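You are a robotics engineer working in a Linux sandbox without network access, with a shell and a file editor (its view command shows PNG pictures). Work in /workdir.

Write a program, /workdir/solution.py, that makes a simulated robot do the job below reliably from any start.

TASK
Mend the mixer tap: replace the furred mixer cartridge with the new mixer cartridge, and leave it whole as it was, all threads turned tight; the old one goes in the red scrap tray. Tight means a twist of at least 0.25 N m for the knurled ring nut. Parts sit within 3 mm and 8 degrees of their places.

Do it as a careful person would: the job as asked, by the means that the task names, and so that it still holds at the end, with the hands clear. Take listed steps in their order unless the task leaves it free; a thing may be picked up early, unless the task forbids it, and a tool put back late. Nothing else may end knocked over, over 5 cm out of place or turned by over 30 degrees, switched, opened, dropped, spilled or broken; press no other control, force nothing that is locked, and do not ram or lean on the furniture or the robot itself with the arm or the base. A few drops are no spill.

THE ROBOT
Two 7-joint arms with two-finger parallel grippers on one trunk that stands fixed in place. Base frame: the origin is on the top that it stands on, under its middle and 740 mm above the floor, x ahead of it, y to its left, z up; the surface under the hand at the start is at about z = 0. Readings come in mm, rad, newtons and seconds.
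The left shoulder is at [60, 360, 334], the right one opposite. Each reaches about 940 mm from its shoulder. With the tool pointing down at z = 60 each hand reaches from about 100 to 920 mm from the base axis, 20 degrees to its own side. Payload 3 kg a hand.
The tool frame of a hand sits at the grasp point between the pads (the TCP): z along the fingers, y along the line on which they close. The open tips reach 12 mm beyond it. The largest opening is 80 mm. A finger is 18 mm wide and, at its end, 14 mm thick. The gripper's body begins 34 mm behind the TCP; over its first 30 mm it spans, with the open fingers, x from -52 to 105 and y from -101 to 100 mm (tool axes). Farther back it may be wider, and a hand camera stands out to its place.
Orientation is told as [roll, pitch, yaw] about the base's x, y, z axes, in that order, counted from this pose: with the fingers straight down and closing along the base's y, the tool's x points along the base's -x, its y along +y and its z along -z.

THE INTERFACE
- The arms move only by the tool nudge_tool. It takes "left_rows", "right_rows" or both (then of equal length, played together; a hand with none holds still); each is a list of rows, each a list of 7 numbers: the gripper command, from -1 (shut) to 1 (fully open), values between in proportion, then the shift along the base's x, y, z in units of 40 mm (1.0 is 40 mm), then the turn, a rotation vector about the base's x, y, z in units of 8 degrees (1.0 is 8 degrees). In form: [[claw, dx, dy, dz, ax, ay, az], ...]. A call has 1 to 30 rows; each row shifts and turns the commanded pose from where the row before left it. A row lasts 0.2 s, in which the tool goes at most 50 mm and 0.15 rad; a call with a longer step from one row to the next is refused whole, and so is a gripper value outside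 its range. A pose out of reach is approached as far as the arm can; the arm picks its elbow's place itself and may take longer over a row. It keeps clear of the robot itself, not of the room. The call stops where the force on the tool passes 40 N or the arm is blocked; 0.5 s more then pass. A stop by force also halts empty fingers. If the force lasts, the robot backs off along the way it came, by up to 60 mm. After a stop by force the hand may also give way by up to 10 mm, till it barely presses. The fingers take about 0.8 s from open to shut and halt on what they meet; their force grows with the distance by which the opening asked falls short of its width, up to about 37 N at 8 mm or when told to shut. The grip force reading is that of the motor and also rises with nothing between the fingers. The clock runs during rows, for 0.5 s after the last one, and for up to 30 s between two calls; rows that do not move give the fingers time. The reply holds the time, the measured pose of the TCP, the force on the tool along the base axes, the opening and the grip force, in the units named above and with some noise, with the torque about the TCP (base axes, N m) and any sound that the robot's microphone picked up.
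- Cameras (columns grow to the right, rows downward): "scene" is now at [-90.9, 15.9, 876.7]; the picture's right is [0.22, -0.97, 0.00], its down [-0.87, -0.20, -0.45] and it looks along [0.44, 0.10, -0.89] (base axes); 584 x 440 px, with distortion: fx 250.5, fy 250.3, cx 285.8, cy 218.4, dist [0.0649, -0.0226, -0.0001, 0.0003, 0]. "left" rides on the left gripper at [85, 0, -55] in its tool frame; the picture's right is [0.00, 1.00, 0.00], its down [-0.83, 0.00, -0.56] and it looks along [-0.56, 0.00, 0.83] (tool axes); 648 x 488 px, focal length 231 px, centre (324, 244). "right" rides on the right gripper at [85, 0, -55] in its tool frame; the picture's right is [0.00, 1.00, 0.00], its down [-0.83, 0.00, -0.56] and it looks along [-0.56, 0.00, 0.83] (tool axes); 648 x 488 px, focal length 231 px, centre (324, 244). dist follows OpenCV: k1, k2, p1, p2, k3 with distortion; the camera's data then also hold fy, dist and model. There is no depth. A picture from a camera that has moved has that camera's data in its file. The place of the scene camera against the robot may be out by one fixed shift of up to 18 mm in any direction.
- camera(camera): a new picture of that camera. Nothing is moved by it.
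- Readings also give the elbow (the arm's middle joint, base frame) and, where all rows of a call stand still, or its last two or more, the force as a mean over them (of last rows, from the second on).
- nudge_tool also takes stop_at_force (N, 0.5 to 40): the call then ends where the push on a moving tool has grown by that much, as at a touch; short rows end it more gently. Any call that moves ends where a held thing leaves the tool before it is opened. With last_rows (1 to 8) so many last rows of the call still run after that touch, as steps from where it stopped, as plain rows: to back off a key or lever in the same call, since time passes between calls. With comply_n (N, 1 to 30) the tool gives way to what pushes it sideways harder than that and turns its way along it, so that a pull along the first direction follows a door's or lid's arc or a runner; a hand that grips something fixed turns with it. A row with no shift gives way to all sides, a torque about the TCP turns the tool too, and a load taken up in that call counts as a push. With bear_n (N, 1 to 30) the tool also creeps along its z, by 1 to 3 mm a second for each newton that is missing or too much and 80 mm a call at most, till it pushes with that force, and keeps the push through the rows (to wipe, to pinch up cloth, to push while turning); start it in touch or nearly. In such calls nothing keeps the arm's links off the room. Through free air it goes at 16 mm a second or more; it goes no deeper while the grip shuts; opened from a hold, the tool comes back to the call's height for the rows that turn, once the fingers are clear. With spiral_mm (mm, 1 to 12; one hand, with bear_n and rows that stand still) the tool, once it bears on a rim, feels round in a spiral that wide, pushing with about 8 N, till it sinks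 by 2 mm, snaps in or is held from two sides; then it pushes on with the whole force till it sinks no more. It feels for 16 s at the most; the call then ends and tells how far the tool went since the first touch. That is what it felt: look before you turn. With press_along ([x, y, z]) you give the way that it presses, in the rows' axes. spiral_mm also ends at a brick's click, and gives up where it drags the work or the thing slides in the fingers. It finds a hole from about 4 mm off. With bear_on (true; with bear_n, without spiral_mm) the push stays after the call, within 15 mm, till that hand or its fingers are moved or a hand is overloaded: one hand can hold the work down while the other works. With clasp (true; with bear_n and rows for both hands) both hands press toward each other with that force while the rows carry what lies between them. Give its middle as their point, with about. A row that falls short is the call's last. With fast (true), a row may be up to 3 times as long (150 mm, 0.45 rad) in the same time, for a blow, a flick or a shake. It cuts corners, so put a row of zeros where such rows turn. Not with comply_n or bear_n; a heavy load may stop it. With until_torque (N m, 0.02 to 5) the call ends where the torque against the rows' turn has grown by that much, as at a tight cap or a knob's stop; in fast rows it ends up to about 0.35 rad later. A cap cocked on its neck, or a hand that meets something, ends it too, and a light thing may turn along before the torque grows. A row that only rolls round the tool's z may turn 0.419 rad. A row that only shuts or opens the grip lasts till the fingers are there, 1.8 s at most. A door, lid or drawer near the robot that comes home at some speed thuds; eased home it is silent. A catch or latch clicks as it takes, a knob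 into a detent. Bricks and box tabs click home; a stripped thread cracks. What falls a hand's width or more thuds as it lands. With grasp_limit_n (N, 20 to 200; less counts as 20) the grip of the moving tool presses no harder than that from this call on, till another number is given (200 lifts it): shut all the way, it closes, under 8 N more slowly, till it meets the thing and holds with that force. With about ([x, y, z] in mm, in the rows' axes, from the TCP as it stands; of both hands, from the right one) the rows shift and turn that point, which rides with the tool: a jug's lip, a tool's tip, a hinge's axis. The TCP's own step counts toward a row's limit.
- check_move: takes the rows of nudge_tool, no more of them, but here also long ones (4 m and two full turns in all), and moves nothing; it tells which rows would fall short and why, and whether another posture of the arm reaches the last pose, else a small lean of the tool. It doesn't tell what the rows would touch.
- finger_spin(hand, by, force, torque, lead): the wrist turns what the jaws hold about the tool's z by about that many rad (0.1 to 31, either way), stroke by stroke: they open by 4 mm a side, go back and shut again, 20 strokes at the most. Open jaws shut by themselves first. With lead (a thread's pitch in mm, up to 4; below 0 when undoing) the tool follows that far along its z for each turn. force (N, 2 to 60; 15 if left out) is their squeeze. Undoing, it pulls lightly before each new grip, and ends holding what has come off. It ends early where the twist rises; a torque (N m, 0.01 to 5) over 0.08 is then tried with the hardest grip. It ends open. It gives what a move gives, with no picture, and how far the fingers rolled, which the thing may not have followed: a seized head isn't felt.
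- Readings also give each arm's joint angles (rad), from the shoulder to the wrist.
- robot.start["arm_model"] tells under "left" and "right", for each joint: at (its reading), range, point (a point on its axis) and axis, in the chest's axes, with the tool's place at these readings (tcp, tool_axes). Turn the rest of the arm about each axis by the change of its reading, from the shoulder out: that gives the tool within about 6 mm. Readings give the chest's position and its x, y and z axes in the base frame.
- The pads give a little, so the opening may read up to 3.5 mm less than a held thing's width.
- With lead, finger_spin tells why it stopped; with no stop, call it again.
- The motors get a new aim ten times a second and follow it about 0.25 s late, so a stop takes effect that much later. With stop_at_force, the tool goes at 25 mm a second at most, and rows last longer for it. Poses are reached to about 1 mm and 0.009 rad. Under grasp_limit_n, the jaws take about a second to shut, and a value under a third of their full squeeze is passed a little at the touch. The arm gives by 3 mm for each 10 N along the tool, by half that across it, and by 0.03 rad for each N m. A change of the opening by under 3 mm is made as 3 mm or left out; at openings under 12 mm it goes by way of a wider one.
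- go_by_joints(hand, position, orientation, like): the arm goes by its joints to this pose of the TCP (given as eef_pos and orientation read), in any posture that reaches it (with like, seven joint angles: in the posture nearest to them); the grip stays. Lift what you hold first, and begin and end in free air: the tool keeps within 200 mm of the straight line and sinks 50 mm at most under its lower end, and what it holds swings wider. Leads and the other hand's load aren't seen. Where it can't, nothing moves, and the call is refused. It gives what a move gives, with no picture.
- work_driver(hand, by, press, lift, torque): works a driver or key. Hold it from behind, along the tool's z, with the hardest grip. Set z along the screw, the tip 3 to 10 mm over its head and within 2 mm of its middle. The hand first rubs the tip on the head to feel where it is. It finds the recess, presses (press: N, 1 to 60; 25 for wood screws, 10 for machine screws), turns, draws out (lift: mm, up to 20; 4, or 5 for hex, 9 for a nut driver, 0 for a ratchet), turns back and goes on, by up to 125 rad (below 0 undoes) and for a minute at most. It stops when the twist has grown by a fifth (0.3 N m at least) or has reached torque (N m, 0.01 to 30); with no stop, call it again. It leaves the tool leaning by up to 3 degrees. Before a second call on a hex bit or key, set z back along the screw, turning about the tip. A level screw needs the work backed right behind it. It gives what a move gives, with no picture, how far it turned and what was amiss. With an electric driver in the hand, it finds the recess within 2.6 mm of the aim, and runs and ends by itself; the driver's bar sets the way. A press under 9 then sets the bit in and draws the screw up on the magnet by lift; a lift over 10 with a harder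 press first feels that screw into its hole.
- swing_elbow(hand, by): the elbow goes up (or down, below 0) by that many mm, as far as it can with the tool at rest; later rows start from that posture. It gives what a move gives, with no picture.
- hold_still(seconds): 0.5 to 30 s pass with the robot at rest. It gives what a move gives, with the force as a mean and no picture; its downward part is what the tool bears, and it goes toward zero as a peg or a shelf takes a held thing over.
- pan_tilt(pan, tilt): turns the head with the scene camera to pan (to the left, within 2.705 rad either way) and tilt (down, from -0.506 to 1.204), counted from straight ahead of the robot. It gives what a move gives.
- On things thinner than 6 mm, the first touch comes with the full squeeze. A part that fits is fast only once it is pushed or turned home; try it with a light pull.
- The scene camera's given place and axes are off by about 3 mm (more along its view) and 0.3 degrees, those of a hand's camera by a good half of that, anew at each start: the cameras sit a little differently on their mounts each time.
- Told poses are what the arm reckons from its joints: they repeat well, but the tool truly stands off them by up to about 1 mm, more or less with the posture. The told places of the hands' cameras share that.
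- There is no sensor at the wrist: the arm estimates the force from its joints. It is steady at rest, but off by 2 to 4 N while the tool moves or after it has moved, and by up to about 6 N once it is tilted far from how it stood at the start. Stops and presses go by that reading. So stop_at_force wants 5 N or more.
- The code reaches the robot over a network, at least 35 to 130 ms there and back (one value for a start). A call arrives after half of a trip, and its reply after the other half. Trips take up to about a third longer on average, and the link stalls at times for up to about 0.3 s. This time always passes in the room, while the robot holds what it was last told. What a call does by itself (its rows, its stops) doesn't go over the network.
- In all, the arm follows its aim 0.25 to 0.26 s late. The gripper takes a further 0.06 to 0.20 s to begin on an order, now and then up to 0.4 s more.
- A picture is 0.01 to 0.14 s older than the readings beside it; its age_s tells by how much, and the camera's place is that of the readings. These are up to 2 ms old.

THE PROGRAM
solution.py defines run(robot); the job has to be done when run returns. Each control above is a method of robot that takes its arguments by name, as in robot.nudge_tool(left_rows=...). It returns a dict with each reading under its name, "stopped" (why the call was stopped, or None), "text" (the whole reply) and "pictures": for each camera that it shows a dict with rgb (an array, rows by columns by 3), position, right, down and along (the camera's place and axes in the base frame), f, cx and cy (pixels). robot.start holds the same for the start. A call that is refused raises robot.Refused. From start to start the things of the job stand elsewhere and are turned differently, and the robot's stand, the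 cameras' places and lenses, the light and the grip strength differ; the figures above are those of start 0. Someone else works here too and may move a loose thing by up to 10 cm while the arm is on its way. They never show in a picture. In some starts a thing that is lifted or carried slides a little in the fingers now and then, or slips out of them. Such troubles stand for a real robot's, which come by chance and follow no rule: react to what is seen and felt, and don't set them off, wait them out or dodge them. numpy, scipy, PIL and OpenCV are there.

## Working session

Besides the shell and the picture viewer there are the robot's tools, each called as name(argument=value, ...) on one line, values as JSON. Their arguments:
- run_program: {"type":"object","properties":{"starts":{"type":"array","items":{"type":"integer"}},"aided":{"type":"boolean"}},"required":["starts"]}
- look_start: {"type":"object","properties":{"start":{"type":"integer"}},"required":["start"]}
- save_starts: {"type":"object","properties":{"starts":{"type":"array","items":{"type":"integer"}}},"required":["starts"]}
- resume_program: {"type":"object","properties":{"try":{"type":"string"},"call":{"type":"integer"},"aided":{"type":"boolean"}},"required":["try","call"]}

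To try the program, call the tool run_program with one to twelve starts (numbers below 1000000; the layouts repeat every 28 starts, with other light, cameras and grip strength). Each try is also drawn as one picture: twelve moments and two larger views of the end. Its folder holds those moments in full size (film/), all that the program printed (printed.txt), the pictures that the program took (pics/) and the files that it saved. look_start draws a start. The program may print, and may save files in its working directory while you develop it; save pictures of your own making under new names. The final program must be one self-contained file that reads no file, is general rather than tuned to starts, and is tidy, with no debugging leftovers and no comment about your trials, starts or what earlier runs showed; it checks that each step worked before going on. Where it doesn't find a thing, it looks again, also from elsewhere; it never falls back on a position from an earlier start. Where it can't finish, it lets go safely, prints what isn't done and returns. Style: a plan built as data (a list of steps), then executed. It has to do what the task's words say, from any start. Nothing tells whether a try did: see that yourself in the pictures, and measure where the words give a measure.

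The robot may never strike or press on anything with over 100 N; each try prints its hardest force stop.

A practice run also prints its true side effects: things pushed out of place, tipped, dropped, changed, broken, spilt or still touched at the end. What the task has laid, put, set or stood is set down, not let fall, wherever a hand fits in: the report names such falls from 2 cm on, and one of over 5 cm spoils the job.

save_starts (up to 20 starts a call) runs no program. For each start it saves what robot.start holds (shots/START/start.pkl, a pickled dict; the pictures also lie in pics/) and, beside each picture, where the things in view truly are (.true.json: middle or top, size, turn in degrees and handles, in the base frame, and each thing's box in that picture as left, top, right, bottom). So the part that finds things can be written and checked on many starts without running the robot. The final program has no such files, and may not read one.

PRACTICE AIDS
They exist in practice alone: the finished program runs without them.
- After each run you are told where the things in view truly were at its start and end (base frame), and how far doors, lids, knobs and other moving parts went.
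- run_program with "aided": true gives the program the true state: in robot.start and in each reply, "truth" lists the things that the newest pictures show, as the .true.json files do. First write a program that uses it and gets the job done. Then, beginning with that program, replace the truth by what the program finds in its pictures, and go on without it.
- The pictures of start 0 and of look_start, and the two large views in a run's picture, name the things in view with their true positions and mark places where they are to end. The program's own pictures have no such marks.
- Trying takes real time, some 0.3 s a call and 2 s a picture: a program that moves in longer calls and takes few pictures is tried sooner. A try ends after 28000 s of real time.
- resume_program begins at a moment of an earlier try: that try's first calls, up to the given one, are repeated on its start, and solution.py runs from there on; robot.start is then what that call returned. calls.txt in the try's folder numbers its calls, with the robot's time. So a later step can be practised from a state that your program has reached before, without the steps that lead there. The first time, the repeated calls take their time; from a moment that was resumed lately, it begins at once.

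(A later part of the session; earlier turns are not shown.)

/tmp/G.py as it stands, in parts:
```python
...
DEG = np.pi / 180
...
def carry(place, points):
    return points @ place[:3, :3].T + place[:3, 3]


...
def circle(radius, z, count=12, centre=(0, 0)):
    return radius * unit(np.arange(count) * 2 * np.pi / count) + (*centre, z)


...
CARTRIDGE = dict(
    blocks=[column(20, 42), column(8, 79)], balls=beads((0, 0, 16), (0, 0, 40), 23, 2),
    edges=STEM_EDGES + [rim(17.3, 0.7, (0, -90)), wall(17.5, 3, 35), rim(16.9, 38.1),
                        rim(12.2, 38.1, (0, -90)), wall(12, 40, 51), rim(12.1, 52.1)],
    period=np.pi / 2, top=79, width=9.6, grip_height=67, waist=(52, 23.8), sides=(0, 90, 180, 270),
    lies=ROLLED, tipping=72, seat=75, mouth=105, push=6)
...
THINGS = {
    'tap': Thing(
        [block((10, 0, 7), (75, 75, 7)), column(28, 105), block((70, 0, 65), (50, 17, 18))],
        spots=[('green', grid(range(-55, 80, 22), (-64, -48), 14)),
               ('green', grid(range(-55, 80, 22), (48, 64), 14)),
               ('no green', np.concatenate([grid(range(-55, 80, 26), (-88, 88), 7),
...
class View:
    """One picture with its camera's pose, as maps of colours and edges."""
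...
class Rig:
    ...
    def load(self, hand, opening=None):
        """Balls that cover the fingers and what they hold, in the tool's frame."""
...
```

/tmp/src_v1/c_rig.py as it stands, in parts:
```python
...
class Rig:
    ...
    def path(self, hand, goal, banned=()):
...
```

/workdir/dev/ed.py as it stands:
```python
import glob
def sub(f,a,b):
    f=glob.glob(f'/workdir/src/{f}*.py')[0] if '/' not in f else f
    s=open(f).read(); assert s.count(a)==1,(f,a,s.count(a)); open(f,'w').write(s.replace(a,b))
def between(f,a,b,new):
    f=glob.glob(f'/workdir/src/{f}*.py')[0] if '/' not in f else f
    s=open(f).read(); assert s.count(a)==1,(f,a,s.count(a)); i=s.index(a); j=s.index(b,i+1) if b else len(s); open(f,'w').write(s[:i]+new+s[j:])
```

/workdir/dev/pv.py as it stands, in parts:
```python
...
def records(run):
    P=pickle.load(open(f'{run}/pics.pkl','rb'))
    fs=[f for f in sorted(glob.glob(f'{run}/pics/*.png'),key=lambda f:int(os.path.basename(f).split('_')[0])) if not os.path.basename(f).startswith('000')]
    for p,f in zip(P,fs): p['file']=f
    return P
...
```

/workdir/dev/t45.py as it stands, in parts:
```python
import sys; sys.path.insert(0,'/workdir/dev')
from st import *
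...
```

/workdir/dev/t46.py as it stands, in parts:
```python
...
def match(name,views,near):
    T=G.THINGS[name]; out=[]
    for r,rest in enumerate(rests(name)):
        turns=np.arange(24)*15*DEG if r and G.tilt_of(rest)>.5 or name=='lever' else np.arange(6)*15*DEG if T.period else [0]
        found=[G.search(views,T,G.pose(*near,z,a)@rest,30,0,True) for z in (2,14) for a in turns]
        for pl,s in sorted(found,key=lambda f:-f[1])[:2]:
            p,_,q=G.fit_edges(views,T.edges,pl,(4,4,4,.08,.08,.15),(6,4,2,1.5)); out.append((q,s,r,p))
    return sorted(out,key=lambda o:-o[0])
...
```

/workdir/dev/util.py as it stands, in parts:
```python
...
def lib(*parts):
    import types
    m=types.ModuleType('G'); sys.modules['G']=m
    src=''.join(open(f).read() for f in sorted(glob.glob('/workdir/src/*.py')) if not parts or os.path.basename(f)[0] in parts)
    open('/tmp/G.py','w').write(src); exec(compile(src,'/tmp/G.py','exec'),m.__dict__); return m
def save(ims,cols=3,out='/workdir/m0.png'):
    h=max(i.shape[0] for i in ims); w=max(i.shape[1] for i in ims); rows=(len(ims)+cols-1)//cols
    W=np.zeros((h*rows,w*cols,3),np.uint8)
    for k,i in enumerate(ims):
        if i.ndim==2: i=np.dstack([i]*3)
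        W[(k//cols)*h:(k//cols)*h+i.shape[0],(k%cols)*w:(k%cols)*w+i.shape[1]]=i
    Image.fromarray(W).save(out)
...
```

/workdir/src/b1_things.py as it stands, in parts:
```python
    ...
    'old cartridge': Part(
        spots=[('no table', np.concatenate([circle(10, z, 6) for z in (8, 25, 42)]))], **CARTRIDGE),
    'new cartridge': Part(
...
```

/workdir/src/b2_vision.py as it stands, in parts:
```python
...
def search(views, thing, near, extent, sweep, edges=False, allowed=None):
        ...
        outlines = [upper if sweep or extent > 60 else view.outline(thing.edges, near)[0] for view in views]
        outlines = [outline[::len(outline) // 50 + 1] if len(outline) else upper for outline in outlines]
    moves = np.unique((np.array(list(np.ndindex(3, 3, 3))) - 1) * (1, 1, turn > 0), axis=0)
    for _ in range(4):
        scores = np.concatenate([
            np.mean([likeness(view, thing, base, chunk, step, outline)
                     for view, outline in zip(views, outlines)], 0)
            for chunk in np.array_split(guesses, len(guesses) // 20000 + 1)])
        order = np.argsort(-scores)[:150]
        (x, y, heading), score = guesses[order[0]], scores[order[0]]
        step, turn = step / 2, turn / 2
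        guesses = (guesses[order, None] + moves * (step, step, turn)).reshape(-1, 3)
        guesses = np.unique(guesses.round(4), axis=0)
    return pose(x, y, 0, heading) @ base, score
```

run_program(starts=[8,10,14,22,25,11], aided=true)

```text
start 8: the program ran to its end; ended at 624 s after 354 calls; force stops 0; side effects: mixer worn was dropped, not set down; picture: runs/033_start8/film.png
truly, at the start (base frame, mm): mixer tap middle [164.0, 140.0, 53.0], turned -76.0 degrees; new mixer cartridge middle [248.0, 403.0, 44.0], turned -67.0 degrees; tap lever middle [163.0, 140.0, 150.0], turned -76.0 degrees; chrome shroud middle [191.0, 147.0, 109.0], turned -76.0 degrees; red scrap tray top [197.0, -37.0, 4.0], turned -89.0 degrees; leaflet middle [467.0, 87.0, 133.0], turned -80.0 degrees; grey spares tray middle [249.0, 403.0, 6.0], turned -67.0 degrees
truly, at the end (base frame, mm): mixer tap middle [164.0, 140.0, 53.0], turned -76.0 degrees; new mixer cartridge middle [248.0, 403.0, 44.0], turned -67.0 degrees; stop ring middle [176.0, -58.0, 9.0], turned -141.0 degrees; tap lever middle [301.0, 37.0, 18.0], turned 151.0 degrees; knurled ring nut middle [99.0, 235.0, 9.0], turned 31.0 degrees; chrome shroud middle [362.0, -17.0, 16.0], turned -175.0 degrees; furred mixer cartridge middle [282.0, -163.0, 16.0], turned 25.0 degrees; red scrap tray top [191.0, -39.0, 4.0], turned -87.0 degrees
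lever [341.  71. 204.] ([301.0, 37.0, 18.0], 0)
ring [201. -57. 190.] ([176.0, -58.0, 9.0], 0)
shroud [ 322. -109.  214.] ([362.0, -17.0, 16.0], 180)
nut [395. 227. 211.] ([99.0, 235.0, 9.0], 0)
old cartridge [391. -25. 132.] ([282.0, -163.0, 16.0], 91)
new cartridge the right hand does not get where it should

start 10: the program ran to its end; ended at 665 s after 391 calls; force stops 0; side effects: mixer worn was dropped, not set down; mixer new was dropped, not set down; mixer nut was dropped, not set down; mixer lever was dropped, not set down; picture: runs/033_start10/film.png
truly, at the start (base frame, mm): mixer tap middle [200.0, 176.0, 53.0], turned -70.0 degrees; new mixer cartridge middle [248.0, 378.0, 44.0], turned -66.0 degrees; tap lever middle [199.0, 176.0, 150.0], turned -70.0 degrees; chrome shroud middle [226.0, 186.0, 109.0], turned -70.0 degrees; red scrap tray top [198.0, -59.0, 4.0], turned -128.0 degrees; leaflet middle [488.0, 221.0, 133.0], turned -90.0 degrees; grey spares tray middle [249.0, 379.0, 6.0], turned -66.0 degrees; red scrap tray middle [198.0, -59.0, 15.0], turned -128.0 degrees
truly, at the end (base frame, mm): mixer tap middle [200.0, 176.0, 53.0], turned -70.0 degrees; new mixer cartridge middle [299.0, 51.0, 16.0], turned -155.0 degrees; stop ring middle [269.0, 96.0, 5.0], turned -76.0 degrees; tap lever middle [404.0, -91.0, 19.0], turned -4.0 degrees; knurled ring nut middle [312.0, 122.0, 16.0], turned -15.0 degrees; chrome shroud middle [362.0, 70.0, 16.0], turned 97.0 degrees; furred mixer cartridge middle [280.0, -151.0, 16.0], turned -21.0 degrees; red scrap tray top [190.0, -53.0, 4.0], turned -125.0 degrees
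lever [ 284. -140.  213.] ([404.0, -91.0, 19.0], 90)
ring [286.  73. 128.] ([288.0, 89.0, 5.0], 0)
shroud [330.  71. 135.] ([333.0, 73.0, 16.0], 0)
nut [349. 163. 149.] ([311.0, 120.0, 16.0], 19)
old cartridge [256. -72. 154.] ([280.0, -151.0, 16.0], 90)
new cartridge [256. -17. 216.] ([299.0, 51.0, 16.0], 90)

start 14: the program ran to its end; ended at 674 s after 391 calls; force stops 0; side effects: mixer worn was dropped, not set down; picture: runs/033_start14/film.png
truly, at the start (base frame, mm): mixer tap middle [160.0, 153.0, 53.0], turned -107.0 degrees; new mixer cartridge middle [250.0, 414.0, 44.0], turned -103.0 degrees; tap lever middle [160.0, 153.0, 150.0], turned -107.0 degrees; chrome shroud middle [186.0, 145.0, 109.0], turned -107.0 degrees; red scrap tray top [280.0, -52.0, 4.0], turned -90.0 degrees; leaflet middle [461.0, 269.0, 133.0], turned -87.0 degrees; red scrap tray middle [280.0, -52.0, 15.0], turned -90.0 degrees; grey spares tray middle [251.0, 414.0, 6.0], turned -103.0 degrees
truly, at the end (base frame, mm): mixer tap middle [160.0, 153.0, 53.0], turned -107.0 degrees; new mixer cartridge middle [320.0, -4.0, 35.0], turned -180.0 degrees; stop ring middle [283.0, 219.0, 5.0], turned 71.0 degrees; tap lever middle [185.0, 234.0, 22.0], turned 111.0 degrees; knurled ring nut middle [270.0, -44.0, 13.0], turned -116.0 degrees; chrome shroud middle [345.0, 93.0, 16.0], turned -171.0 degrees; furred mixer cartridge middle [358.0, 21.0, 19.0], turned 61.0 degrees; red scrap tray top [280.0, -52.0, 4.0], turned -90.0 degrees
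lever [402. 191. 172.] ([185.0, 233.0, 22.0], 165)
ring [288. 228. 228.] ([283.0, 219.0, 5.0], 180)
shroud [361.  60. 117.] ([345.0, 93.0, 16.0], 0)
nut [234. -43. 138.] ([270.0, -44.0, 13.0], 180)
old cartridge [407.  -4. 138.] ([358.0, 21.0, 19.0], 90)
new cartridge [291. -19.  76.] ([320.0, -4.0, 35.0], 64)

start 22: the program ran to its end; ended at 608 s after 362 calls; force stops 0; side effects: mixer lever on the floor; mixer worn was dropped, not set down; picture: runs/033_start22/film.png
truly, at the start (base frame, mm): mixer tap middle [532.0, 45.0, 53.0], turned 72.0 degrees; new mixer cartridge middle [408.0, -174.0, 44.0], turned 81.0 degrees; tap lever middle [533.0, 45.0, 150.0], turned 72.0 degrees; chrome shroud middle [506.0, 54.0, 109.0], turned 72.0 degrees; red scrap tray top [440.0, 272.0, 4.0], turned 76.0 degrees; red scrap tray middle [440.0, 272.0, 15.0], turned 76.0 degrees; grey spares tray middle [406.0, -174.0, 6.0], turned 81.0 degrees; leaflet middle [193.0, 10.0, 133.0], turned 82.0 degrees
truly, at the end (base frame, mm): mixer tap middle [531.0, 45.0, 53.0], turned 72.0 degrees; new mixer cartridge middle [408.0, -177.0, 44.0], turned 82.0 degrees; stop ring middle [632.0, 110.0, 5.0], turned 175.0 degrees; tap lever middle [1382.0, -203.0, -726.0], turned -88.0 degrees; knurled ring nut middle [639.0, -264.0, 9.0], turned 103.0 degrees; chrome shroud middle [570.0, -124.0, 16.0], turned -20.0 degrees; furred mixer cartridge middle [693.0, -130.0, 40.0], turned 30.0 degrees; red scrap tray top [440.0, 272.0, 4.0], turned 76.0 degrees
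lever [681. -82. 133.] ([1382.0, -203.0, -726.0], 176)
ring [586.  87. 221.] ([632.0, 110.0, 5.0], 180)
shroud [ 477. -176.  157.] ([570.0, -124.0, 16.0], 180)
nut [ 638. -264.  114.] ([639.0, -264.0, 9.0], 0)
old cartridge [ 693. -129.  170.] ([693.0, -130.0, 40.0], 0)
new cartridge the new cartridge has left the fingers
new cartridge [ 406. -176.   73.] ([408.0, -177.0, 44.0], 0)

start 25: the program ran to its end; ended at 697 s after 395 calls; force stops 0; side effects: mixer worn was dropped, not set down; mixer new was dropped, not set down; mixer nut was dropped, not set down; mixer lever was dropped, not set down; picture: runs/033_start25/film.png
truly, at the start (base frame, mm): mixer tap middle [160.0, 175.0, 53.0], turned -57.0 degrees; tap lever middle [159.0, 174.0, 150.0], turned -57.0 degrees; chrome shroud middle [183.0, 190.0, 109.0], turned -57.0 degrees; red scrap tray top [278.0, -49.0, 4.0], turned -74.0 degrees; leaflet middle [461.0, 306.0, 133.0], turned -98.0 degrees; grey spares tray middle [259.0, 414.0, 6.0], turned -92.0 degrees
truly, at the end (base frame, mm): mixer tap middle [160.0, 175.0, 53.0], turned -57.0 degrees; new mixer cartridge middle [237.0, 289.0, 18.0], turned 42.0 degrees; stop ring middle [199.0, 331.0, 5.0], turned -58.0 degrees; tap lever middle [188.0, 81.0, 14.0], turned 110.0 degrees; knurled ring nut middle [272.0, 79.0, 9.0], turned -80.0 degrees; chrome shroud middle [253.0, -41.0, 20.0], turned -137.0 degrees; furred mixer cartridge middle [186.0, 26.0, 16.0], turned -98.0 degrees; red scrap tray top [279.0, -49.0, 4.0], turned -74.0 degrees
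lever [237. 108. 141.] ([190.0, 79.0, 14.0], 176)
ring [275. 267. 124.] ([272.0, 263.0, 5.0], 180)
shroud [ 249. -101.  137.] ([247.0, -12.0, 34.0], 136)
nut [224.  41. 207.] ([272.0, 79.0, 9.0], 180)
old cartridge [269.  52. 126.] ([186.0, 26.0, 16.0], 90)
new cartridge [359. 186. 180.] ([237.0, 289.0, 18.0], 91)

start 11: the program ran to its end; ended at 760 s after 403 calls; force stops 0; side effects: mixer worn on the floor; mixer nut on the floor; mixer shroud on the floor; mixer worn was dropped, not set down; picture: runs/033_start11/film.png
truly, at the start (base frame, mm): mixer tap middle [188.0, -117.0, 53.0], turned 26.0 degrees; new mixer cartridge middle [-111.0, -175.0, 44.0], turned 45.0 degrees; tap lever middle [189.0, -118.0, 150.0], turned 26.0 degrees; chrome shroud middle [176.0, -93.0, 109.0], turned 26.0 degrees; red scrap tray top [233.0, 126.0, 4.0], turned 57.0 degrees
truly, at the end (base frame, mm): mixer tap middle [188.0, -117.0, 53.0], turned 26.0 degrees; new mixer cartridge middle [241.0, -204.0, 21.0], turned -65.0 degrees; stop ring middle [293.0, -45.0, 5.0], turned -151.0 degrees; tap lever middle [245.0, 24.0, 14.0], turned 95.0 degrees; chrome shroud middle [572.0, -239.0, -724.0], turned -116.0 degrees; furred mixer cartridge middle [381.0, -263.0, -721.0], turned 121.0 degrees; red scrap tray top [232.0, 128.0, 4.0], turned 57.0 degrees
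lever [283. -11. 177.] ([245.0, 24.0, 14.0], 176)
ring [292. -45. 176.] ([293.0, -45.0, 5.0], 180)
shroud [ 369. -203.  172.] ([572.0, -239.0, -724.0], 180)
nut [ 293. -250.  135.] ([-97.0, -427.0, -731.0], 0)
old cartridge [ 310. -300.  199.] ([381.0, -263.0, -721.0], 90)
new cartridge [ 299. -191.  120.] ([241.0, -204.0, 21.0], 83)
```

```bash
cd /workdir && cat > dev/t47.py <<'E'
import sys,time; sys.path.insert(0,'dev')
from pv import *
G=lib(); DEG=G.DEG
def scene(p): return G.View(load(p['file']),p['mount'],(),G.WHITE_SHELL)
ims=[]
for k,i in ((8,3),(14,3),(25,4)):
    run=f'runs/033_start{k}'; R=records(run); P={p['n']:p for p in R}; D=pickle.load(open(run+'/drops.pkl','rb'))
    a=scene(R[0]); b=scene(P[D[i]['scene']]); d=np.abs(cv2.GaussianBlur(b.light-a.light,(0,0),1.2)).max(-1)
    ims+=[load(P[D[i]['scene']]['file'])['rgb'][40:400,100:484],np.clip(d*500,0,255).astype(np.uint8)[40:400,100:484]]
    print(np.median(d),np.percentile(d,95))
save([cv2.resize(i,None,fx=1.2,fy=1.2) for i in ims[::2]+ims[1::2]],3)
E
python3 dev/t47.py
```

```text
0.024217118 0.07951086
0.008561842 0.03398713
0.033670586 0.06328669
```

View /workdir/m0.png

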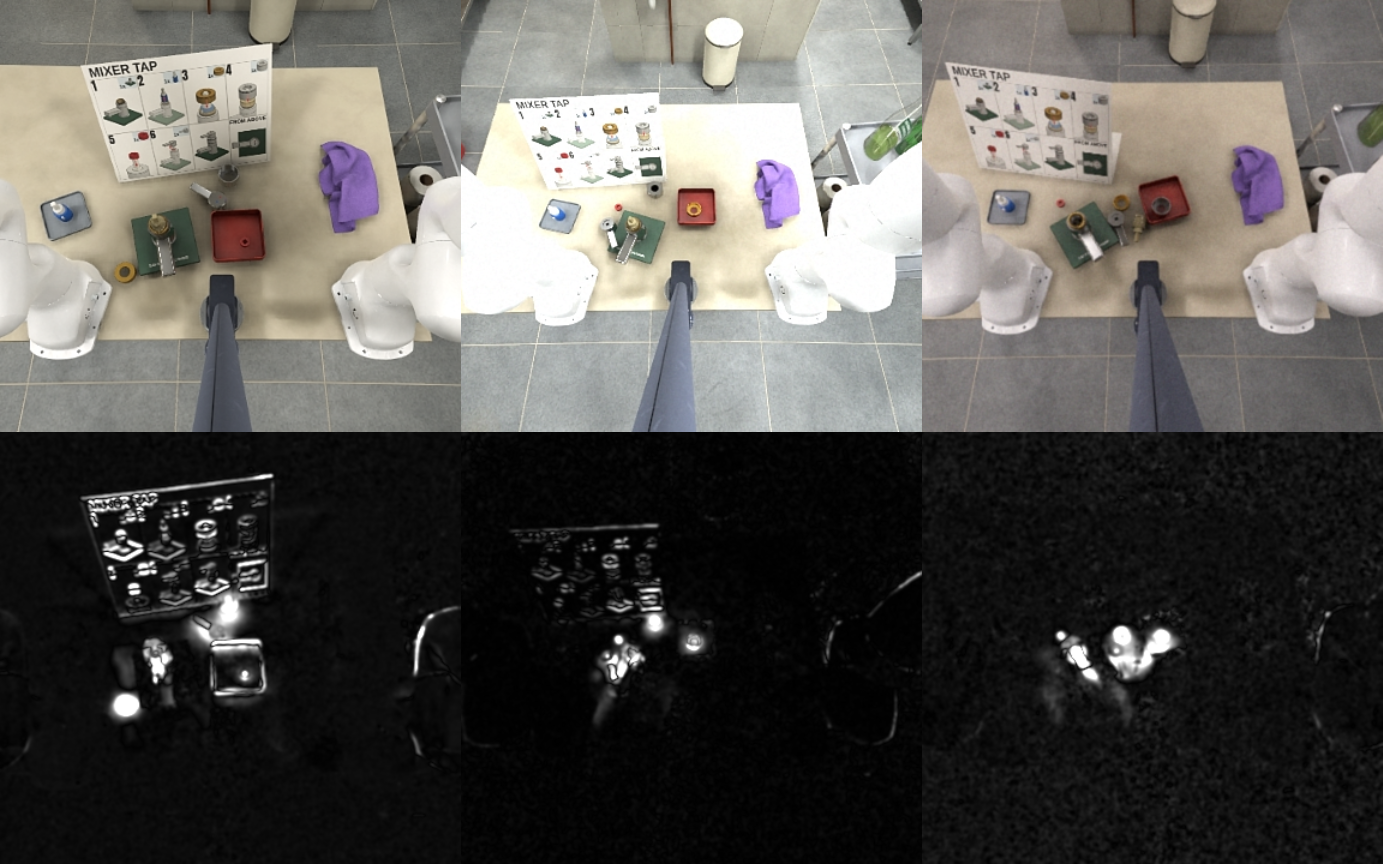

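```bash
cd /workdir && cat > /tmp/e.py <<'E'
import sys; sys.path.insert(0,'/workdir/dev')
from ed import *
sub('b2',"order = np.argsort(-scores)[:150]","order = np.argsort(-scores)[:150 if sweep or extent > 60 else 8]")
sub('b1',"""        spots=[('no table', np.concatenate([circle(10, z, 6) for z in (8, 25, 42)]))], **CARTRIDGE),""","""        spots=[(colour, np.concatenate([circle(10, z, 6) for z in (8, 20, 32)]))
               for colour in ('no table', 'no blue')], **CARTRIDGE),""")
E
python3 /tmp/e.py; cat > dev/t48.py <<'E'
import sys,time; sys.path.insert(0,'dev')
from t46 import *
from multiprocessing import Pool
def one(a):
    k,i=a; run=f'runs/033_start{k}'; P={p['n']:p for p in records(run)}; d=pickle.load(open(run+'/drops.pkl','rb'))[i]
    if len(d['close'])<2 or d['truth']['centre'][2]<0: return ''
    views=[G.View(load(P[n]['file']),P[n]['mount']) for n in d['close']]; t=time.time(); name=d['name']; c=np.array(d['truth']['centre'])
    mid=np.array([28.,0,18]) if name=='lever' else np.array([0,0,G.THINGS[name].top/2])
    out=match(name,views,c[:2]+(8,-9)); q,s,r,p=max(out,key=lambda o:o[0]+o[1]); o2=[o for o in out if o[2]!=r]; o2=max(o2,key=lambda o:o[0]+o[1])
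    return f'{k} {name[:6]:6} t{d["truth"]["tilt"]:<4} {time.time()-t:.0f}s r{r} q{q:.2f} s{s:.2f} err {(G.carry(p,mid)-c).round()} tilt {np.degrees(np.arccos(p[2,2])):.0f} | r{o2[2]} q{o2[0]:.2f} s{o2[1]:.2f}'
if __name__=='__main__':
    J=[(k,i) for k in (8,10,14,22,25,11) for i in range(len(pickle.load(open(f'runs/033_start{k}/drops.pkl','rb'))))]
    for l in Pool(2).imap(one,J):
        if l: print(l,flush=True)
E
OMP_NUM_THREADS=1 OPENBLAS_NUM_THREADS=1 python3 dev/t48.py
```

```text
8 lever  t0    12s r0 q0.69 s0.90 err [ 0.  0. -1.] tilt 1 | r2 q0.23 s0.54
8 ring   t0    11s r0 q0.69 s0.48 err [-0. -1. -1.] tilt 4 | r1 q0.37 s0.52
8 shroud t180  5s r1 q0.49 s0.88 err [-0.  0. -0.] tilt 178 | r0 q0.43 s0.68
8 nut    t0    5s r0 q0.72 s1.14 err [-0.  0. -0.] tilt 1 | r1 q0.42 s0.84
8 old ca t91   11s r1 q0.56 s0.58 err [-0. -0.  1.] tilt 90 | r2 q0.57 s0.50
10 lever  t90   11s r2 q0.63 s0.44 err [ 1.  1. -0.] tilt 91 | r1 q0.33 s0.39
10 ring   t0    11s r0 q0.98 s1.08 err [ 1.  1. -0.] tilt 0 | r2 q0.53 s0.68
10 shroud t0    4s r0 q0.87 s1.01 err [ 1.  0. -1.] tilt 0 | r1 q0.45 s0.64
10 nut    t19   6s r0 q0.93 s0.94 err [ 0. -0. -0.] tilt 19 | r1 q0.55 s0.75
10 old ca t90   13s r2 q0.43 s0.63 err [-2.  3.  0.] tilt 92 | r3 q0.43 s0.56
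10 new ca t90   14s r3 q0.78 s0.80 err [-0. -0.  0.] tilt 90 | r2 q0.78 s0.79
14 lever  t165  12s r1 q0.82 s0.73 err [-0.  1. -0.] tilt 166 | r0 q0.37 s0.56
14 ring   t180  11s r0 q0.98 s1.11 err [-0.  1. -1.] tilt 0 | r1 q0.56 s0.61
14 shroud t0    3s r0 q0.84 s1.04 err [-0.  0. -1.] tilt 0 | r1 q0.43 s0.71
14 nut    t180  4s r1 q0.52 s0.95 err [-2.  1. -2.] tilt 176 | r0 q0.44 s0.87
14 old ca t90   10s r1 q0.73 s0.71 err [-0.  0. -2.] tilt 90 | r3 q0.69 s0.67
14 new ca t64   9s r2 q0.35 s0.66 err [-2. -3. -6.] tilt 82 | r3 q0.34 s0.66
22 ring   t180  6s r0 q0.72 s1.01 err [-0. -1. -0.] tilt 1 | r2 q0.43 s0.64
22 shroud t180  2s r1 q0.41 s0.92 err [ 2. -0.  1.] tilt 178 | r0 q0.46 s0.75
22 nut    t0    3s r0 q0.92 s1.14 err [ 0. -0. -0.] tilt 0 | r1 q0.49 s0.91
22 old ca t0    7s r0 q0.52 s0.73 err [-1.  1.  0.] tilt 1 | r1 q0.42 s0.57
22 new ca t0    9s r0 q0.45 s0.78 err [1. 1. 1.] tilt 0 | r3 q0.30 s0.63
25 lever  t176  9s r1 q0.71 s0.92 err [-1.  0.  0.] tilt 176 | r0 q0.47 s0.65
25 ring   t180  9s r0 q0.97 s1.12 err [-0.  0. -0.] tilt 1 | r3 q0.50 s0.59
25 shroud t136  3s r1 q0.36 s0.59 err [ -7.  -2. -14.] tilt 176 | r0 q0.34 s0.57
25 nut    t180  3s r1 q0.61 s1.10 err [-1. -0. -1.] tilt 179 | r0 q0.64 s0.96
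25 old ca t90   8s r3 q0.62 s0.65 err [-1.  0.  1.] tilt 91 | r1 q0.59 s0.63
25 new ca t91   8s r3 q0.65 s0.76 err [-0.  0. -1.] tilt 91 | r2 q0.63 s0.77
11 lever  t176  7s r1 q0.49 s0.65 err [29. 30. -4.] tilt 176 | r0 q0.41 s0.66
11 ring   t180  6s r0 q0.92 s1.07 err [ 0.  1. -1.] tilt 1 | r2 q0.45 s0.57
11 new ca t83   11s r3 q0.65 s0.65 err [0. 0. 1.] tilt 82 | r1 q0.64 s0.61
```

```bash
cd /workdir; ls; ls src dev; wc -l src/*; cat build.sh
```

```text
__pycache__
build.sh
data
dev
m0.png
m1.png
pics
runs
shots
solution.py
src
start0
summ.py
dev:
base.py
e1.py
e10.py
e11.py
e12.py
e2.py
e3.py
e4.py
e5.py
e6.py
e7.py
e8.py
e9.py
ed.py
kin.py
lg.sh
mock.py
mont.py
p1.py
plan.py
pv.py
slides.py
st.py
t1.py
t10.py
t11.py
t12.py
t2.py
t20.py
t21.py
t22.py
t3.py
t30.py
t31.py
t32.py
t33.py
t34.py
t4.py
t40.py
t41.py
t42.py
t43.py
t44.py
t45.py
t46.py
t47.py
t48.py
t5.py
t6.py
t7.py
t8.py
t9.py
tl.sh
truth.py
util.py
x.sh
x_drops.py
x_meet.py
x_survey.py
x_under.py
z_debug.py

src:
a_geometry.py
b1_things.py
b2_vision.py
c_rig.py
d_bench.py
e_fitter.py
f_rescue.py
g_job.py
  363 src/a_geometry.py
  181 src/b1_things.py
  229 src/b2_vision.py
  307 src/c_rig.py
  185 src/d_bench.py
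  262 src/e_fitter.py
   63 src/f_rescue.py
  218 src/g_job.py
 1808 total
#!/bin/sh
cd /workdir; cat src/*.py > solution.py; [ "$1" = final ] || cat dev/z_debug.py >> solution.py
python3 -m py_compile solution.py && wc -l solution.py
```

```bash
cd /workdir; cat src/a_geometry.py
```

```text
"""Replace the cartridge of a mixer tap. Lengths are in mm, angles in rad, forces in N.

Every thing has a 4x4 pose with its origin on its underside, z up its axis and x towards its
front (spout, handle, lug, printed face). The job itself is the list PLAN at the end.
"""
from dataclasses import dataclass
from itertools import islice, product

import cv2
import numpy as np
from scipy.ndimage import map_coordinates
from scipy.optimize import least_squares
from scipy.sparse.csgraph import dijkstra
from scipy.spatial.transform import Rotation

DEG = np.pi / 180
HANDS = ('left', 'right')
OTHER = {'left': 'right', 'right': 'left'}


class Failure(Exception):
    """A step could not be done."""


# ---------------------------------------------------------------------------------- poses

def spin(axis, angle):
    """Rotation matrices about the x, y or z axis (0, 1, 2)."""
    angle = np.asarray(angle, float)
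    i, j = (axis + 1) % 3, (axis + 2) % 3
    matrix = np.zeros(angle.shape + (3, 3))
    matrix[..., axis, axis] = 1
    matrix[..., i, i] = matrix[..., j, j] = np.cos(angle)
    matrix[..., j, i] = np.sin(angle)
    matrix[..., i, j] = -np.sin(angle)
    return matrix


def pose(x=0.0, y=0.0, z=0.0, heading=0.0, pitch=0.0):
    result = np.eye(4)
    result[:3, :3] = spin(2, heading) @ spin(1, pitch)
    result[:3, 3] = x, y, z
    return result


def twisted(step):
    """The pose made of a shift and a rotation vector."""
    result = pose(*step[:3])
    result[:3, :3] = Rotation.from_rotvec(step[3:]).as_matrix()
    return result


def stepped(place, step):
    """A pose shifted and turned on the spot, in base axes."""
    result = twisted(step)
    result[:3, :3] = result[:3, :3] @ place[:3, :3]
    result[:3, 3] += place[:3, 3]
    return result


def difference(start, end):
    """Shift and rotation vector from one pose to another, in base axes."""
    turn = Rotation.from_matrix(end[:3, :3] @ start[:3, :3].T).as_rotvec()
    return np.r_[end[:3, 3] - start[:3, 3], turn]


def alike(a, b, within=12.0):
    """Whether two poses differ by less than so many mm and degrees."""
    return np.abs(difference(a, b) / (1, 1, 1, DEG, DEG, DEG)).max() < within


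def raised(place, height):
    return pose(z=height) @ place


def turned(place, angle):
    return stepped(place, (0, 0, 0, 0, 0, angle))


def heading_of(place):
    return np.arctan2(place[1, 0] - place[0, 1], place[0, 0] + place[1, 1])


def tilt_of(place):
    return np.arccos(min(1.0, abs(place[2, 2])))


def apart(a, b):
    """Level distance between two poses."""
    return np.linalg.norm(a[:2, 3] - b[:2, 3])


def wrap(angle, period=2 * np.pi):
    return (angle + period / 2) % period - period / 2


def carry(place, points):
    return points @ place[:3, :3].T + place[:3, 3]


FINGERS_DOWN = np.diag([1.0, -1.0, -1.0, 1.0])
ZERO_ORIENTATION = np.diag([-1.0, 1.0, -1.0])


def grasp(height, side=0.0, lean=0.0):
    """Tool pose on a thing's axis; the hand camera is towards the angle `side` from its front."""
    return pose(z=height, heading=side, pitch=lean) @ FINGERS_DOWN


# ----------------------------------------------------------------------------------- arms

SHOULDER = {'left': np.array([60.0, 360.0, 334.0]), 'right': np.array([60.0, -360.0, 334.0])}
MIRROR = {'left': -1, 'right': 1}
UPPER_ARM, ELBOW_OFFSET, FOREARM, WRIST_OFFSET, TOOL = 316.0, 82.5, 384.0, 88.0, 207.0
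LINKS = np.array([[0, 0, 0], [0, 0, 0], [ELBOW_OFFSET, 0, UPPER_ARM], [-ELBOW_OFFSET, 0, FOREARM],
                  [0, 0, 0], [-WRIST_OFFSET, 0, 0], [0, 0, TOOL]])
JOINT_MIN = np.array([-2.862, -1.728, -2.862, 0.5, -2.862, -0.576, -3.648])
JOINT_MAX = np.array([2.862, 1.728, 2.862, 3.037, 2.862, 3.124, 2.077])


def beads(start, end, radius, count):
    """A row of balls (x, y, z, radius)."""
    return [(*centre, radius) for centre in np.linspace(start, end, count)]


LINK_BALLS = [np.array(balls) for balls in (
    beads((0, 0, 0), (0, -75, 0), 56, 3) + beads((0, -40, -70), (0, 0, -150), 58, 2),
    beads((0, 0, 0), (0, 75, 0), 56, 3) + beads((0, 45, 70), (0, 0, 160), 58, 3),
    beads((-82.5, 0, -110), (-40, 30, -30), 56, 3) + beads((0, 0, 0), (0, 58, 0), 55, 2),
    beads((82.5, -58, -384), (0, 0, -290), 56, 4) + [(0, 0, -230, 56)],
    beads((0, 10, -190), (0, 80, -120), 48, 3) + beads((0, 85, -70), (0, 80, 0), 46, 2)
    + [(0, 35, 0, 50)],
    beads((88, -8, 0), (0, 0, 0), 50, 3) + [(0, 0, -38, 45), (0, 0, 45, 45)],
    beads((0, -72, -75), (0, 72, -75), 33, 5) + beads((0, -80, -54), (0, 80, -54), 22, 6)
    + [(0, 0, -122, 46), (-28, 0, -58, 24), (50, 0, -75, 22), (85, 0, -58, 26)])]
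SHOULDER_BALLS = sum(len(balls) for balls in LINK_BALLS[:2])
INNER_BALLS = sum(len(balls) for balls in LINK_BALLS[:5])


def link_frames(hand, joints):
    """Axes and origins of the seven links for each row of joint angles; the last is the tool."""
    joints = np.atleast_2d(joints)
    axes, origin = np.eye(3), np.tile(SHOULDER[hand], (len(joints), 1))
    all_axes, origins = [], []
    for k, link in enumerate(LINKS):
        axes = axes @ (spin(1, joints[:, k]) if k % 2 else spin(2, MIRROR[hand] * joints[:, k]))
        origin = origin + axes @ link
        all_axes.append(axes)
        origins.append(origin)
    return np.stack(all_axes, 1), np.stack(origins, 1)


def tool_pose(hand, joints):
    axes, origins = link_frames(hand, joints)
    result = pose(*origins[0, -1])
    result[:3, :3] = axes[0, -1]
    return result


def arm_balls(hand, joints, load=()):
    """Centres and radii of balls that cover the arm, and of the extra ones at the tool."""
    axes, origins = link_frames(hand, joints)
    groups = [(k, balls * (1, MIRROR[hand], 1, 1)) for k, balls in enumerate(LINK_BALLS)]
    groups.append((6, np.reshape(load, (-1, 4))))
    centres = [origins[:, k, None] + balls[:, :3] @ axes[:, k].transpose(0, 2, 1)
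               for k, balls in groups]
    return np.concatenate(centres, 1), np.concatenate([balls[:, 3] for _, balls in groups])


def joint_room(joints):
    return np.minimum(joints - JOINT_MIN, JOINT_MAX - joints).min(-1)


def angle_about(a, b, axis):
    return np.arctan2((np.cross(a, b) * axis).sum(-1), (a * b).sum(-1))


def postures(hand, target):
    """Joint angles that give the tool pose: one row per solution and angle of the last joint."""
    mirror, tool_z = MIRROR[hand], target[:3, 2]
    q7 = np.arange(JOINT_MIN[6], JOINT_MAX[6], 0.025)
    wrist_x, axis6 = (target[:3, :3] @ spin(2, -mirror * q7))[:, :, :2].transpose(2, 0, 1)
    wrist = target[:3, 3] - TOOL * tool_z + WRIST_OFFSET * wrist_x - SHOULDER[hand]
    span = np.linalg.norm(wrist, axis=1, keepdims=True)
    line = wrist / span
    upper, fore = np.hypot(UPPER_ARM, ELBOW_OFFSET), np.hypot(FOREARM, ELBOW_OFFSET)
    found = []
    with np.errstate(invalid='ignore'):
        at_shoulder = (np.arccos((upper ** 2 + span ** 2 - fore ** 2) / (2 * upper * span))
                       + np.arctan2(ELBOW_OFFSET, UPPER_ARM))
        at_wrist = (np.arccos((fore ** 2 + span ** 2 - upper ** 2) / (2 * fore * span))
                    + np.arctan2(ELBOW_OFFSET, FOREARM))
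        along_x, along_z = (line * wrist_x).sum(1, keepdims=True), line @ tool_z[:, None]
        for wrist_sign in (1, -1):
            q6 = (np.arctan2(-along_x, along_z)
                  + wrist_sign * np.arccos(np.cos(at_wrist) / np.hypot(along_x, along_z)))
            axis5 = np.cos(q6) * tool_z - np.sin(q6) * wrist_x
            outward = (line * np.cos(at_wrist) - axis5) / np.sin(at_wrist)
            axis3 = line * np.cos(at_shoulder) + outward * np.sin(at_shoulder)
            axis4 = np.cross(outward, line)
            for sign in (1, -1):
                q1 = np.arctan2(sign * axis3[:, 1], sign * axis3[:, 0])
                axis2 = spin(2, q1)[:, :, 1]
                found.append(np.column_stack([
                    mirror * q1, sign * np.arccos(axis3[:, 2]),
                    mirror * angle_about(axis2, axis4, axis3), at_shoulder + at_wrist,
                    mirror * angle_about(axis4, axis6, axis5), wrap(q6 - 1.3) + 1.3, q7]))
        found = np.concatenate(found)
        return found[joint_room(found) > 0.1]


def follow(hand, joints, step, parts=6):
    """The postures that the arm passes when the tool makes a straight step (shift and turn)."""
    units = np.array([1e-3] * 3 + [1.0] * 3)
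    start, passed = tool_pose(hand, joints), [np.array(joints, float)]
    for share in np.arange(1, parts + 1) / parts:
        goal, now = stepped(start, np.asarray(step) * share), passed[-1]
        for _ in range(3):
            axes, origins = (item[0] for item in link_frames(hand, now))
            hinges = np.array([axes[k, :, 1] if k % 2 else MIRROR[hand] * axes[k, :, 2]
                               for k in range(7)])
            levers = origins[6] - np.vstack([SHOULDER[hand], origins[:6]])
            jacobian = np.hstack([np.cross(hinges, levers), hinges]) * units
            error = difference(tool_pose(hand, now), goal) * units
            now = now + jacobian @ np.linalg.solve(jacobian.T @ jacobian + 1e-5 * np.eye(6), error)
        passed.append(now)
    return np.array(passed)


# ------------------------------------------------------------------------------ obstacles

def block(centre, half, radius=0.0, pitch=0.0):
    """A box that is grown by a radius."""
    return pose(*centre, pitch=pitch), np.array(half, float), radius


def column(radius, height):
    return block((0, 0, height / 2), (0.6 * radius, 0.6 * radius, height / 2 - 0.2 * radius),
                 0.4 * radius)


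def placed(place, blocks):
    return [(place @ frame, half, radius) for frame, half, radius in blocks]


def block_gap(blocks, centres, radii, far=80.0):
    """For each posture, the least gap between its balls and the blocks, up to `far`."""
    gap = np.full(len(centres), far)
    low, high = centres.min(0) - radii[:, None], centres.max(0) + radii[:, None]
    for frame, half, radius in blocks:
        middle, reach = frame[:3, 3], np.abs(frame[:3, :3]) @ half + radius + far
        near = ((low < middle + reach) & (high > middle - reach)).all(1)
        if near.any():
            beyond = np.abs((centres[:, near] - middle) @ frame[:3, :3]) - half
            distance = np.linalg.norm(np.maximum(beyond, 0), axis=-1) + np.minimum(beyond.max(-1), 0)
            gap = np.minimum(gap, (distance - radius - radii[near]).min(-1))
    return gap


def ball_gap(centres, radii, other_centres, other_radii):
    squares = ((centres ** 2).sum(-1)[:, :, None] + (other_centres ** 2).sum(-1)[:, None]
               - 2 * centres @ other_centres.transpose(0, 2, 1))
    return (np.sqrt(np.maximum(squares, 0)) - radii[:, None] - other_radii).min((1, 2))


TRUNK = [block((-80, 0, 475), (0, 0, 385), 12, pitch=-0.197), block((-100, 0, 880), (0, 0, 0), 80),
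         column(50, 80), block((-12, 0, 98), (83, 20, 13), 5)]
ARM_FOOT = {hand: block((33, SHOULDER[hand][1], 60), (92, 60, 45), 37) for hand in HANDS}
ARM_POST = {hand: block((60, SHOULDER[hand][1], 240), (0, 0, 100), 60) for hand in HANDS}
ROOM = [block((-1000, 0, 0), (520, 2000, 450)), block((0, 1200, 0), (2000, 500, 450)),
        block((0, -1200, 0), (2000, 500, 450))]
ARM_BERTH = 22.0  # the robot keeps its arms this much farther apart than from its body


def robot_gap(hand, centres, radii, other_joints=None):
    """Gap between an arm's balls and the rest of the robot."""
    outer = centres[:, INNER_BALLS:], radii[INNER_BALLS:]
    gaps = [block_gap(TRUNK + [ARM_FOOT[OTHER[hand]], ARM_POST[OTHER[hand]]], centres, radii),
            block_gap([ARM_FOOT[hand]], *outer),
            ball_gap(*outer, centres[:, :SHOULDER_BALLS], radii[:SHOULDER_BALLS])]
    if other_joints is not None:
        gaps.append(ball_gap(centres, radii, *arm_balls(OTHER[hand], other_joints)) - ARM_BERTH)
    return np.min(gaps, 0)


def awkwardness(joints):
    """How far postures are from the plain one with the elbow up and the joints well in range."""
    return (10 * np.abs(joints[..., 2]) + 8 * np.abs(joints[..., 4]) + 25 * np.maximum(0, -0.6 - joints[..., 1])
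            + 80 * np.maximum(0, 0.35 - joint_room(joints)))


def between(start, end, step=0.04):
    return np.linspace(start, end, int(np.abs(end - start).max() / step) + 2)


def joint_distance(a, b):
    return np.linalg.norm((a - b) * (1.0, 1.0, 0.8, 0.8, 0.5, 0.5, 0.3), axis=-1)


def steady(joints):
    """Which postures are fit to stop at: well in range, and the upper arm not bolt upright."""
    return (joint_room(joints) > 0.08) & (np.abs(joints[..., 1]) > 0.12)


def stepping_stones(hand, start, goal, slack, rng):
    """Grow a tree of free moves from each end till they meet; return the postures on that way."""
    def grow(tree, target):
        branch = tree[joint_distance(np.array([way[-1] for way in tree]), target).argmin()]
        line = between(branch[-1], target)
        free = np.cumprod(slack(line) > 0).astype(bool)
        stops = line[free & steady(line)][::-1][3 * (not free[-1])::8][::-1]
        tree += [[*branch, *stops[:k + 1]] for k in range(len(stops))]
        return free[-1]

    trees = [[start]], [[goal]]
    for count in range(400):
        ours, theirs = trees[count % 2], trees[1 - count % 2]
        if count < 2:
            target = follow(hand, ours[0][0], (0, 0, 160, 0, 0, 0), 4)[-1]
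        elif count % 6 < 2:
            target = ours[rng.integers(len(ours))][-1] + rng.normal(0, 0.3, 7)
        else:
            target = start + rng.uniform(-0.2, 1.2, 7) * (goal - start) + rng.normal(0, 0.25, 7)
            target[[1, 3]] = rng.uniform((-1.1, 0.7), (0.8, 2.7))
            target[5] = np.pi - target[1] - target[3]
            if count % 6 < 4:
                target[:6] = rest_posture(rng.uniform(-2.7, 2.7), target[1] / 2 - 0.5, target[3])[:6]
        grow(ours, np.clip(target, JOINT_MIN + 0.1, JOINT_MAX - 0.1))
        if grow(theirs, ours[-1][-1]):
            return np.array(ours[-1] + theirs[-1])
    return None


def find_path(hand, start, goal, slack, banned=()):
    """Postures from start to goal between which `slack` stays positive, or None."""
    stones = stepping_stones(hand, start, goal, slack, np.random.default_rng(len(banned)))
    if stones is None:
        return None
    nodes = np.vstack([start, goal, stones[steady(stones)]])
    cost, clear = joint_distance(nodes[:, None], nodes) + 0.15, set()
    for a, b in banned:
        cost[np.ix_(joint_distance(nodes, a) < 0.1, joint_distance(nodes, b) < 0.1)] = 0
    while (before := dijkstra(cost, indices=0, return_predecessors=True)[1])[1] >= 0:
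        route = [1]
        while route[0]:
            route.insert(0, before[route[0]])
        for i, j in zip(route, route[1:]):
            if (i, j) not in clear and slack(between(nodes[i], nodes[j])).min() < -2:
                cost[i, j] = cost[j, i] = 0
                break
            clear.add((i, j))
        else:
            return nodes[route]
    return None


def rest_posture(outward, q2=-0.2, q4=1.0):
    """The hand held high, with the arm turned outward from straight ahead."""
    return np.array([-outward, q2, 0, q4, 0, np.pi - q2 - q4, -0.8])


REST_POSTURES = np.array([rest_posture(outward, *bend) for outward in np.arange(-10, 151, 10) * DEG
                          for bend in ((-0.45, 1.3), (-0.2, 1.0), (0.25, 0.7))])
```

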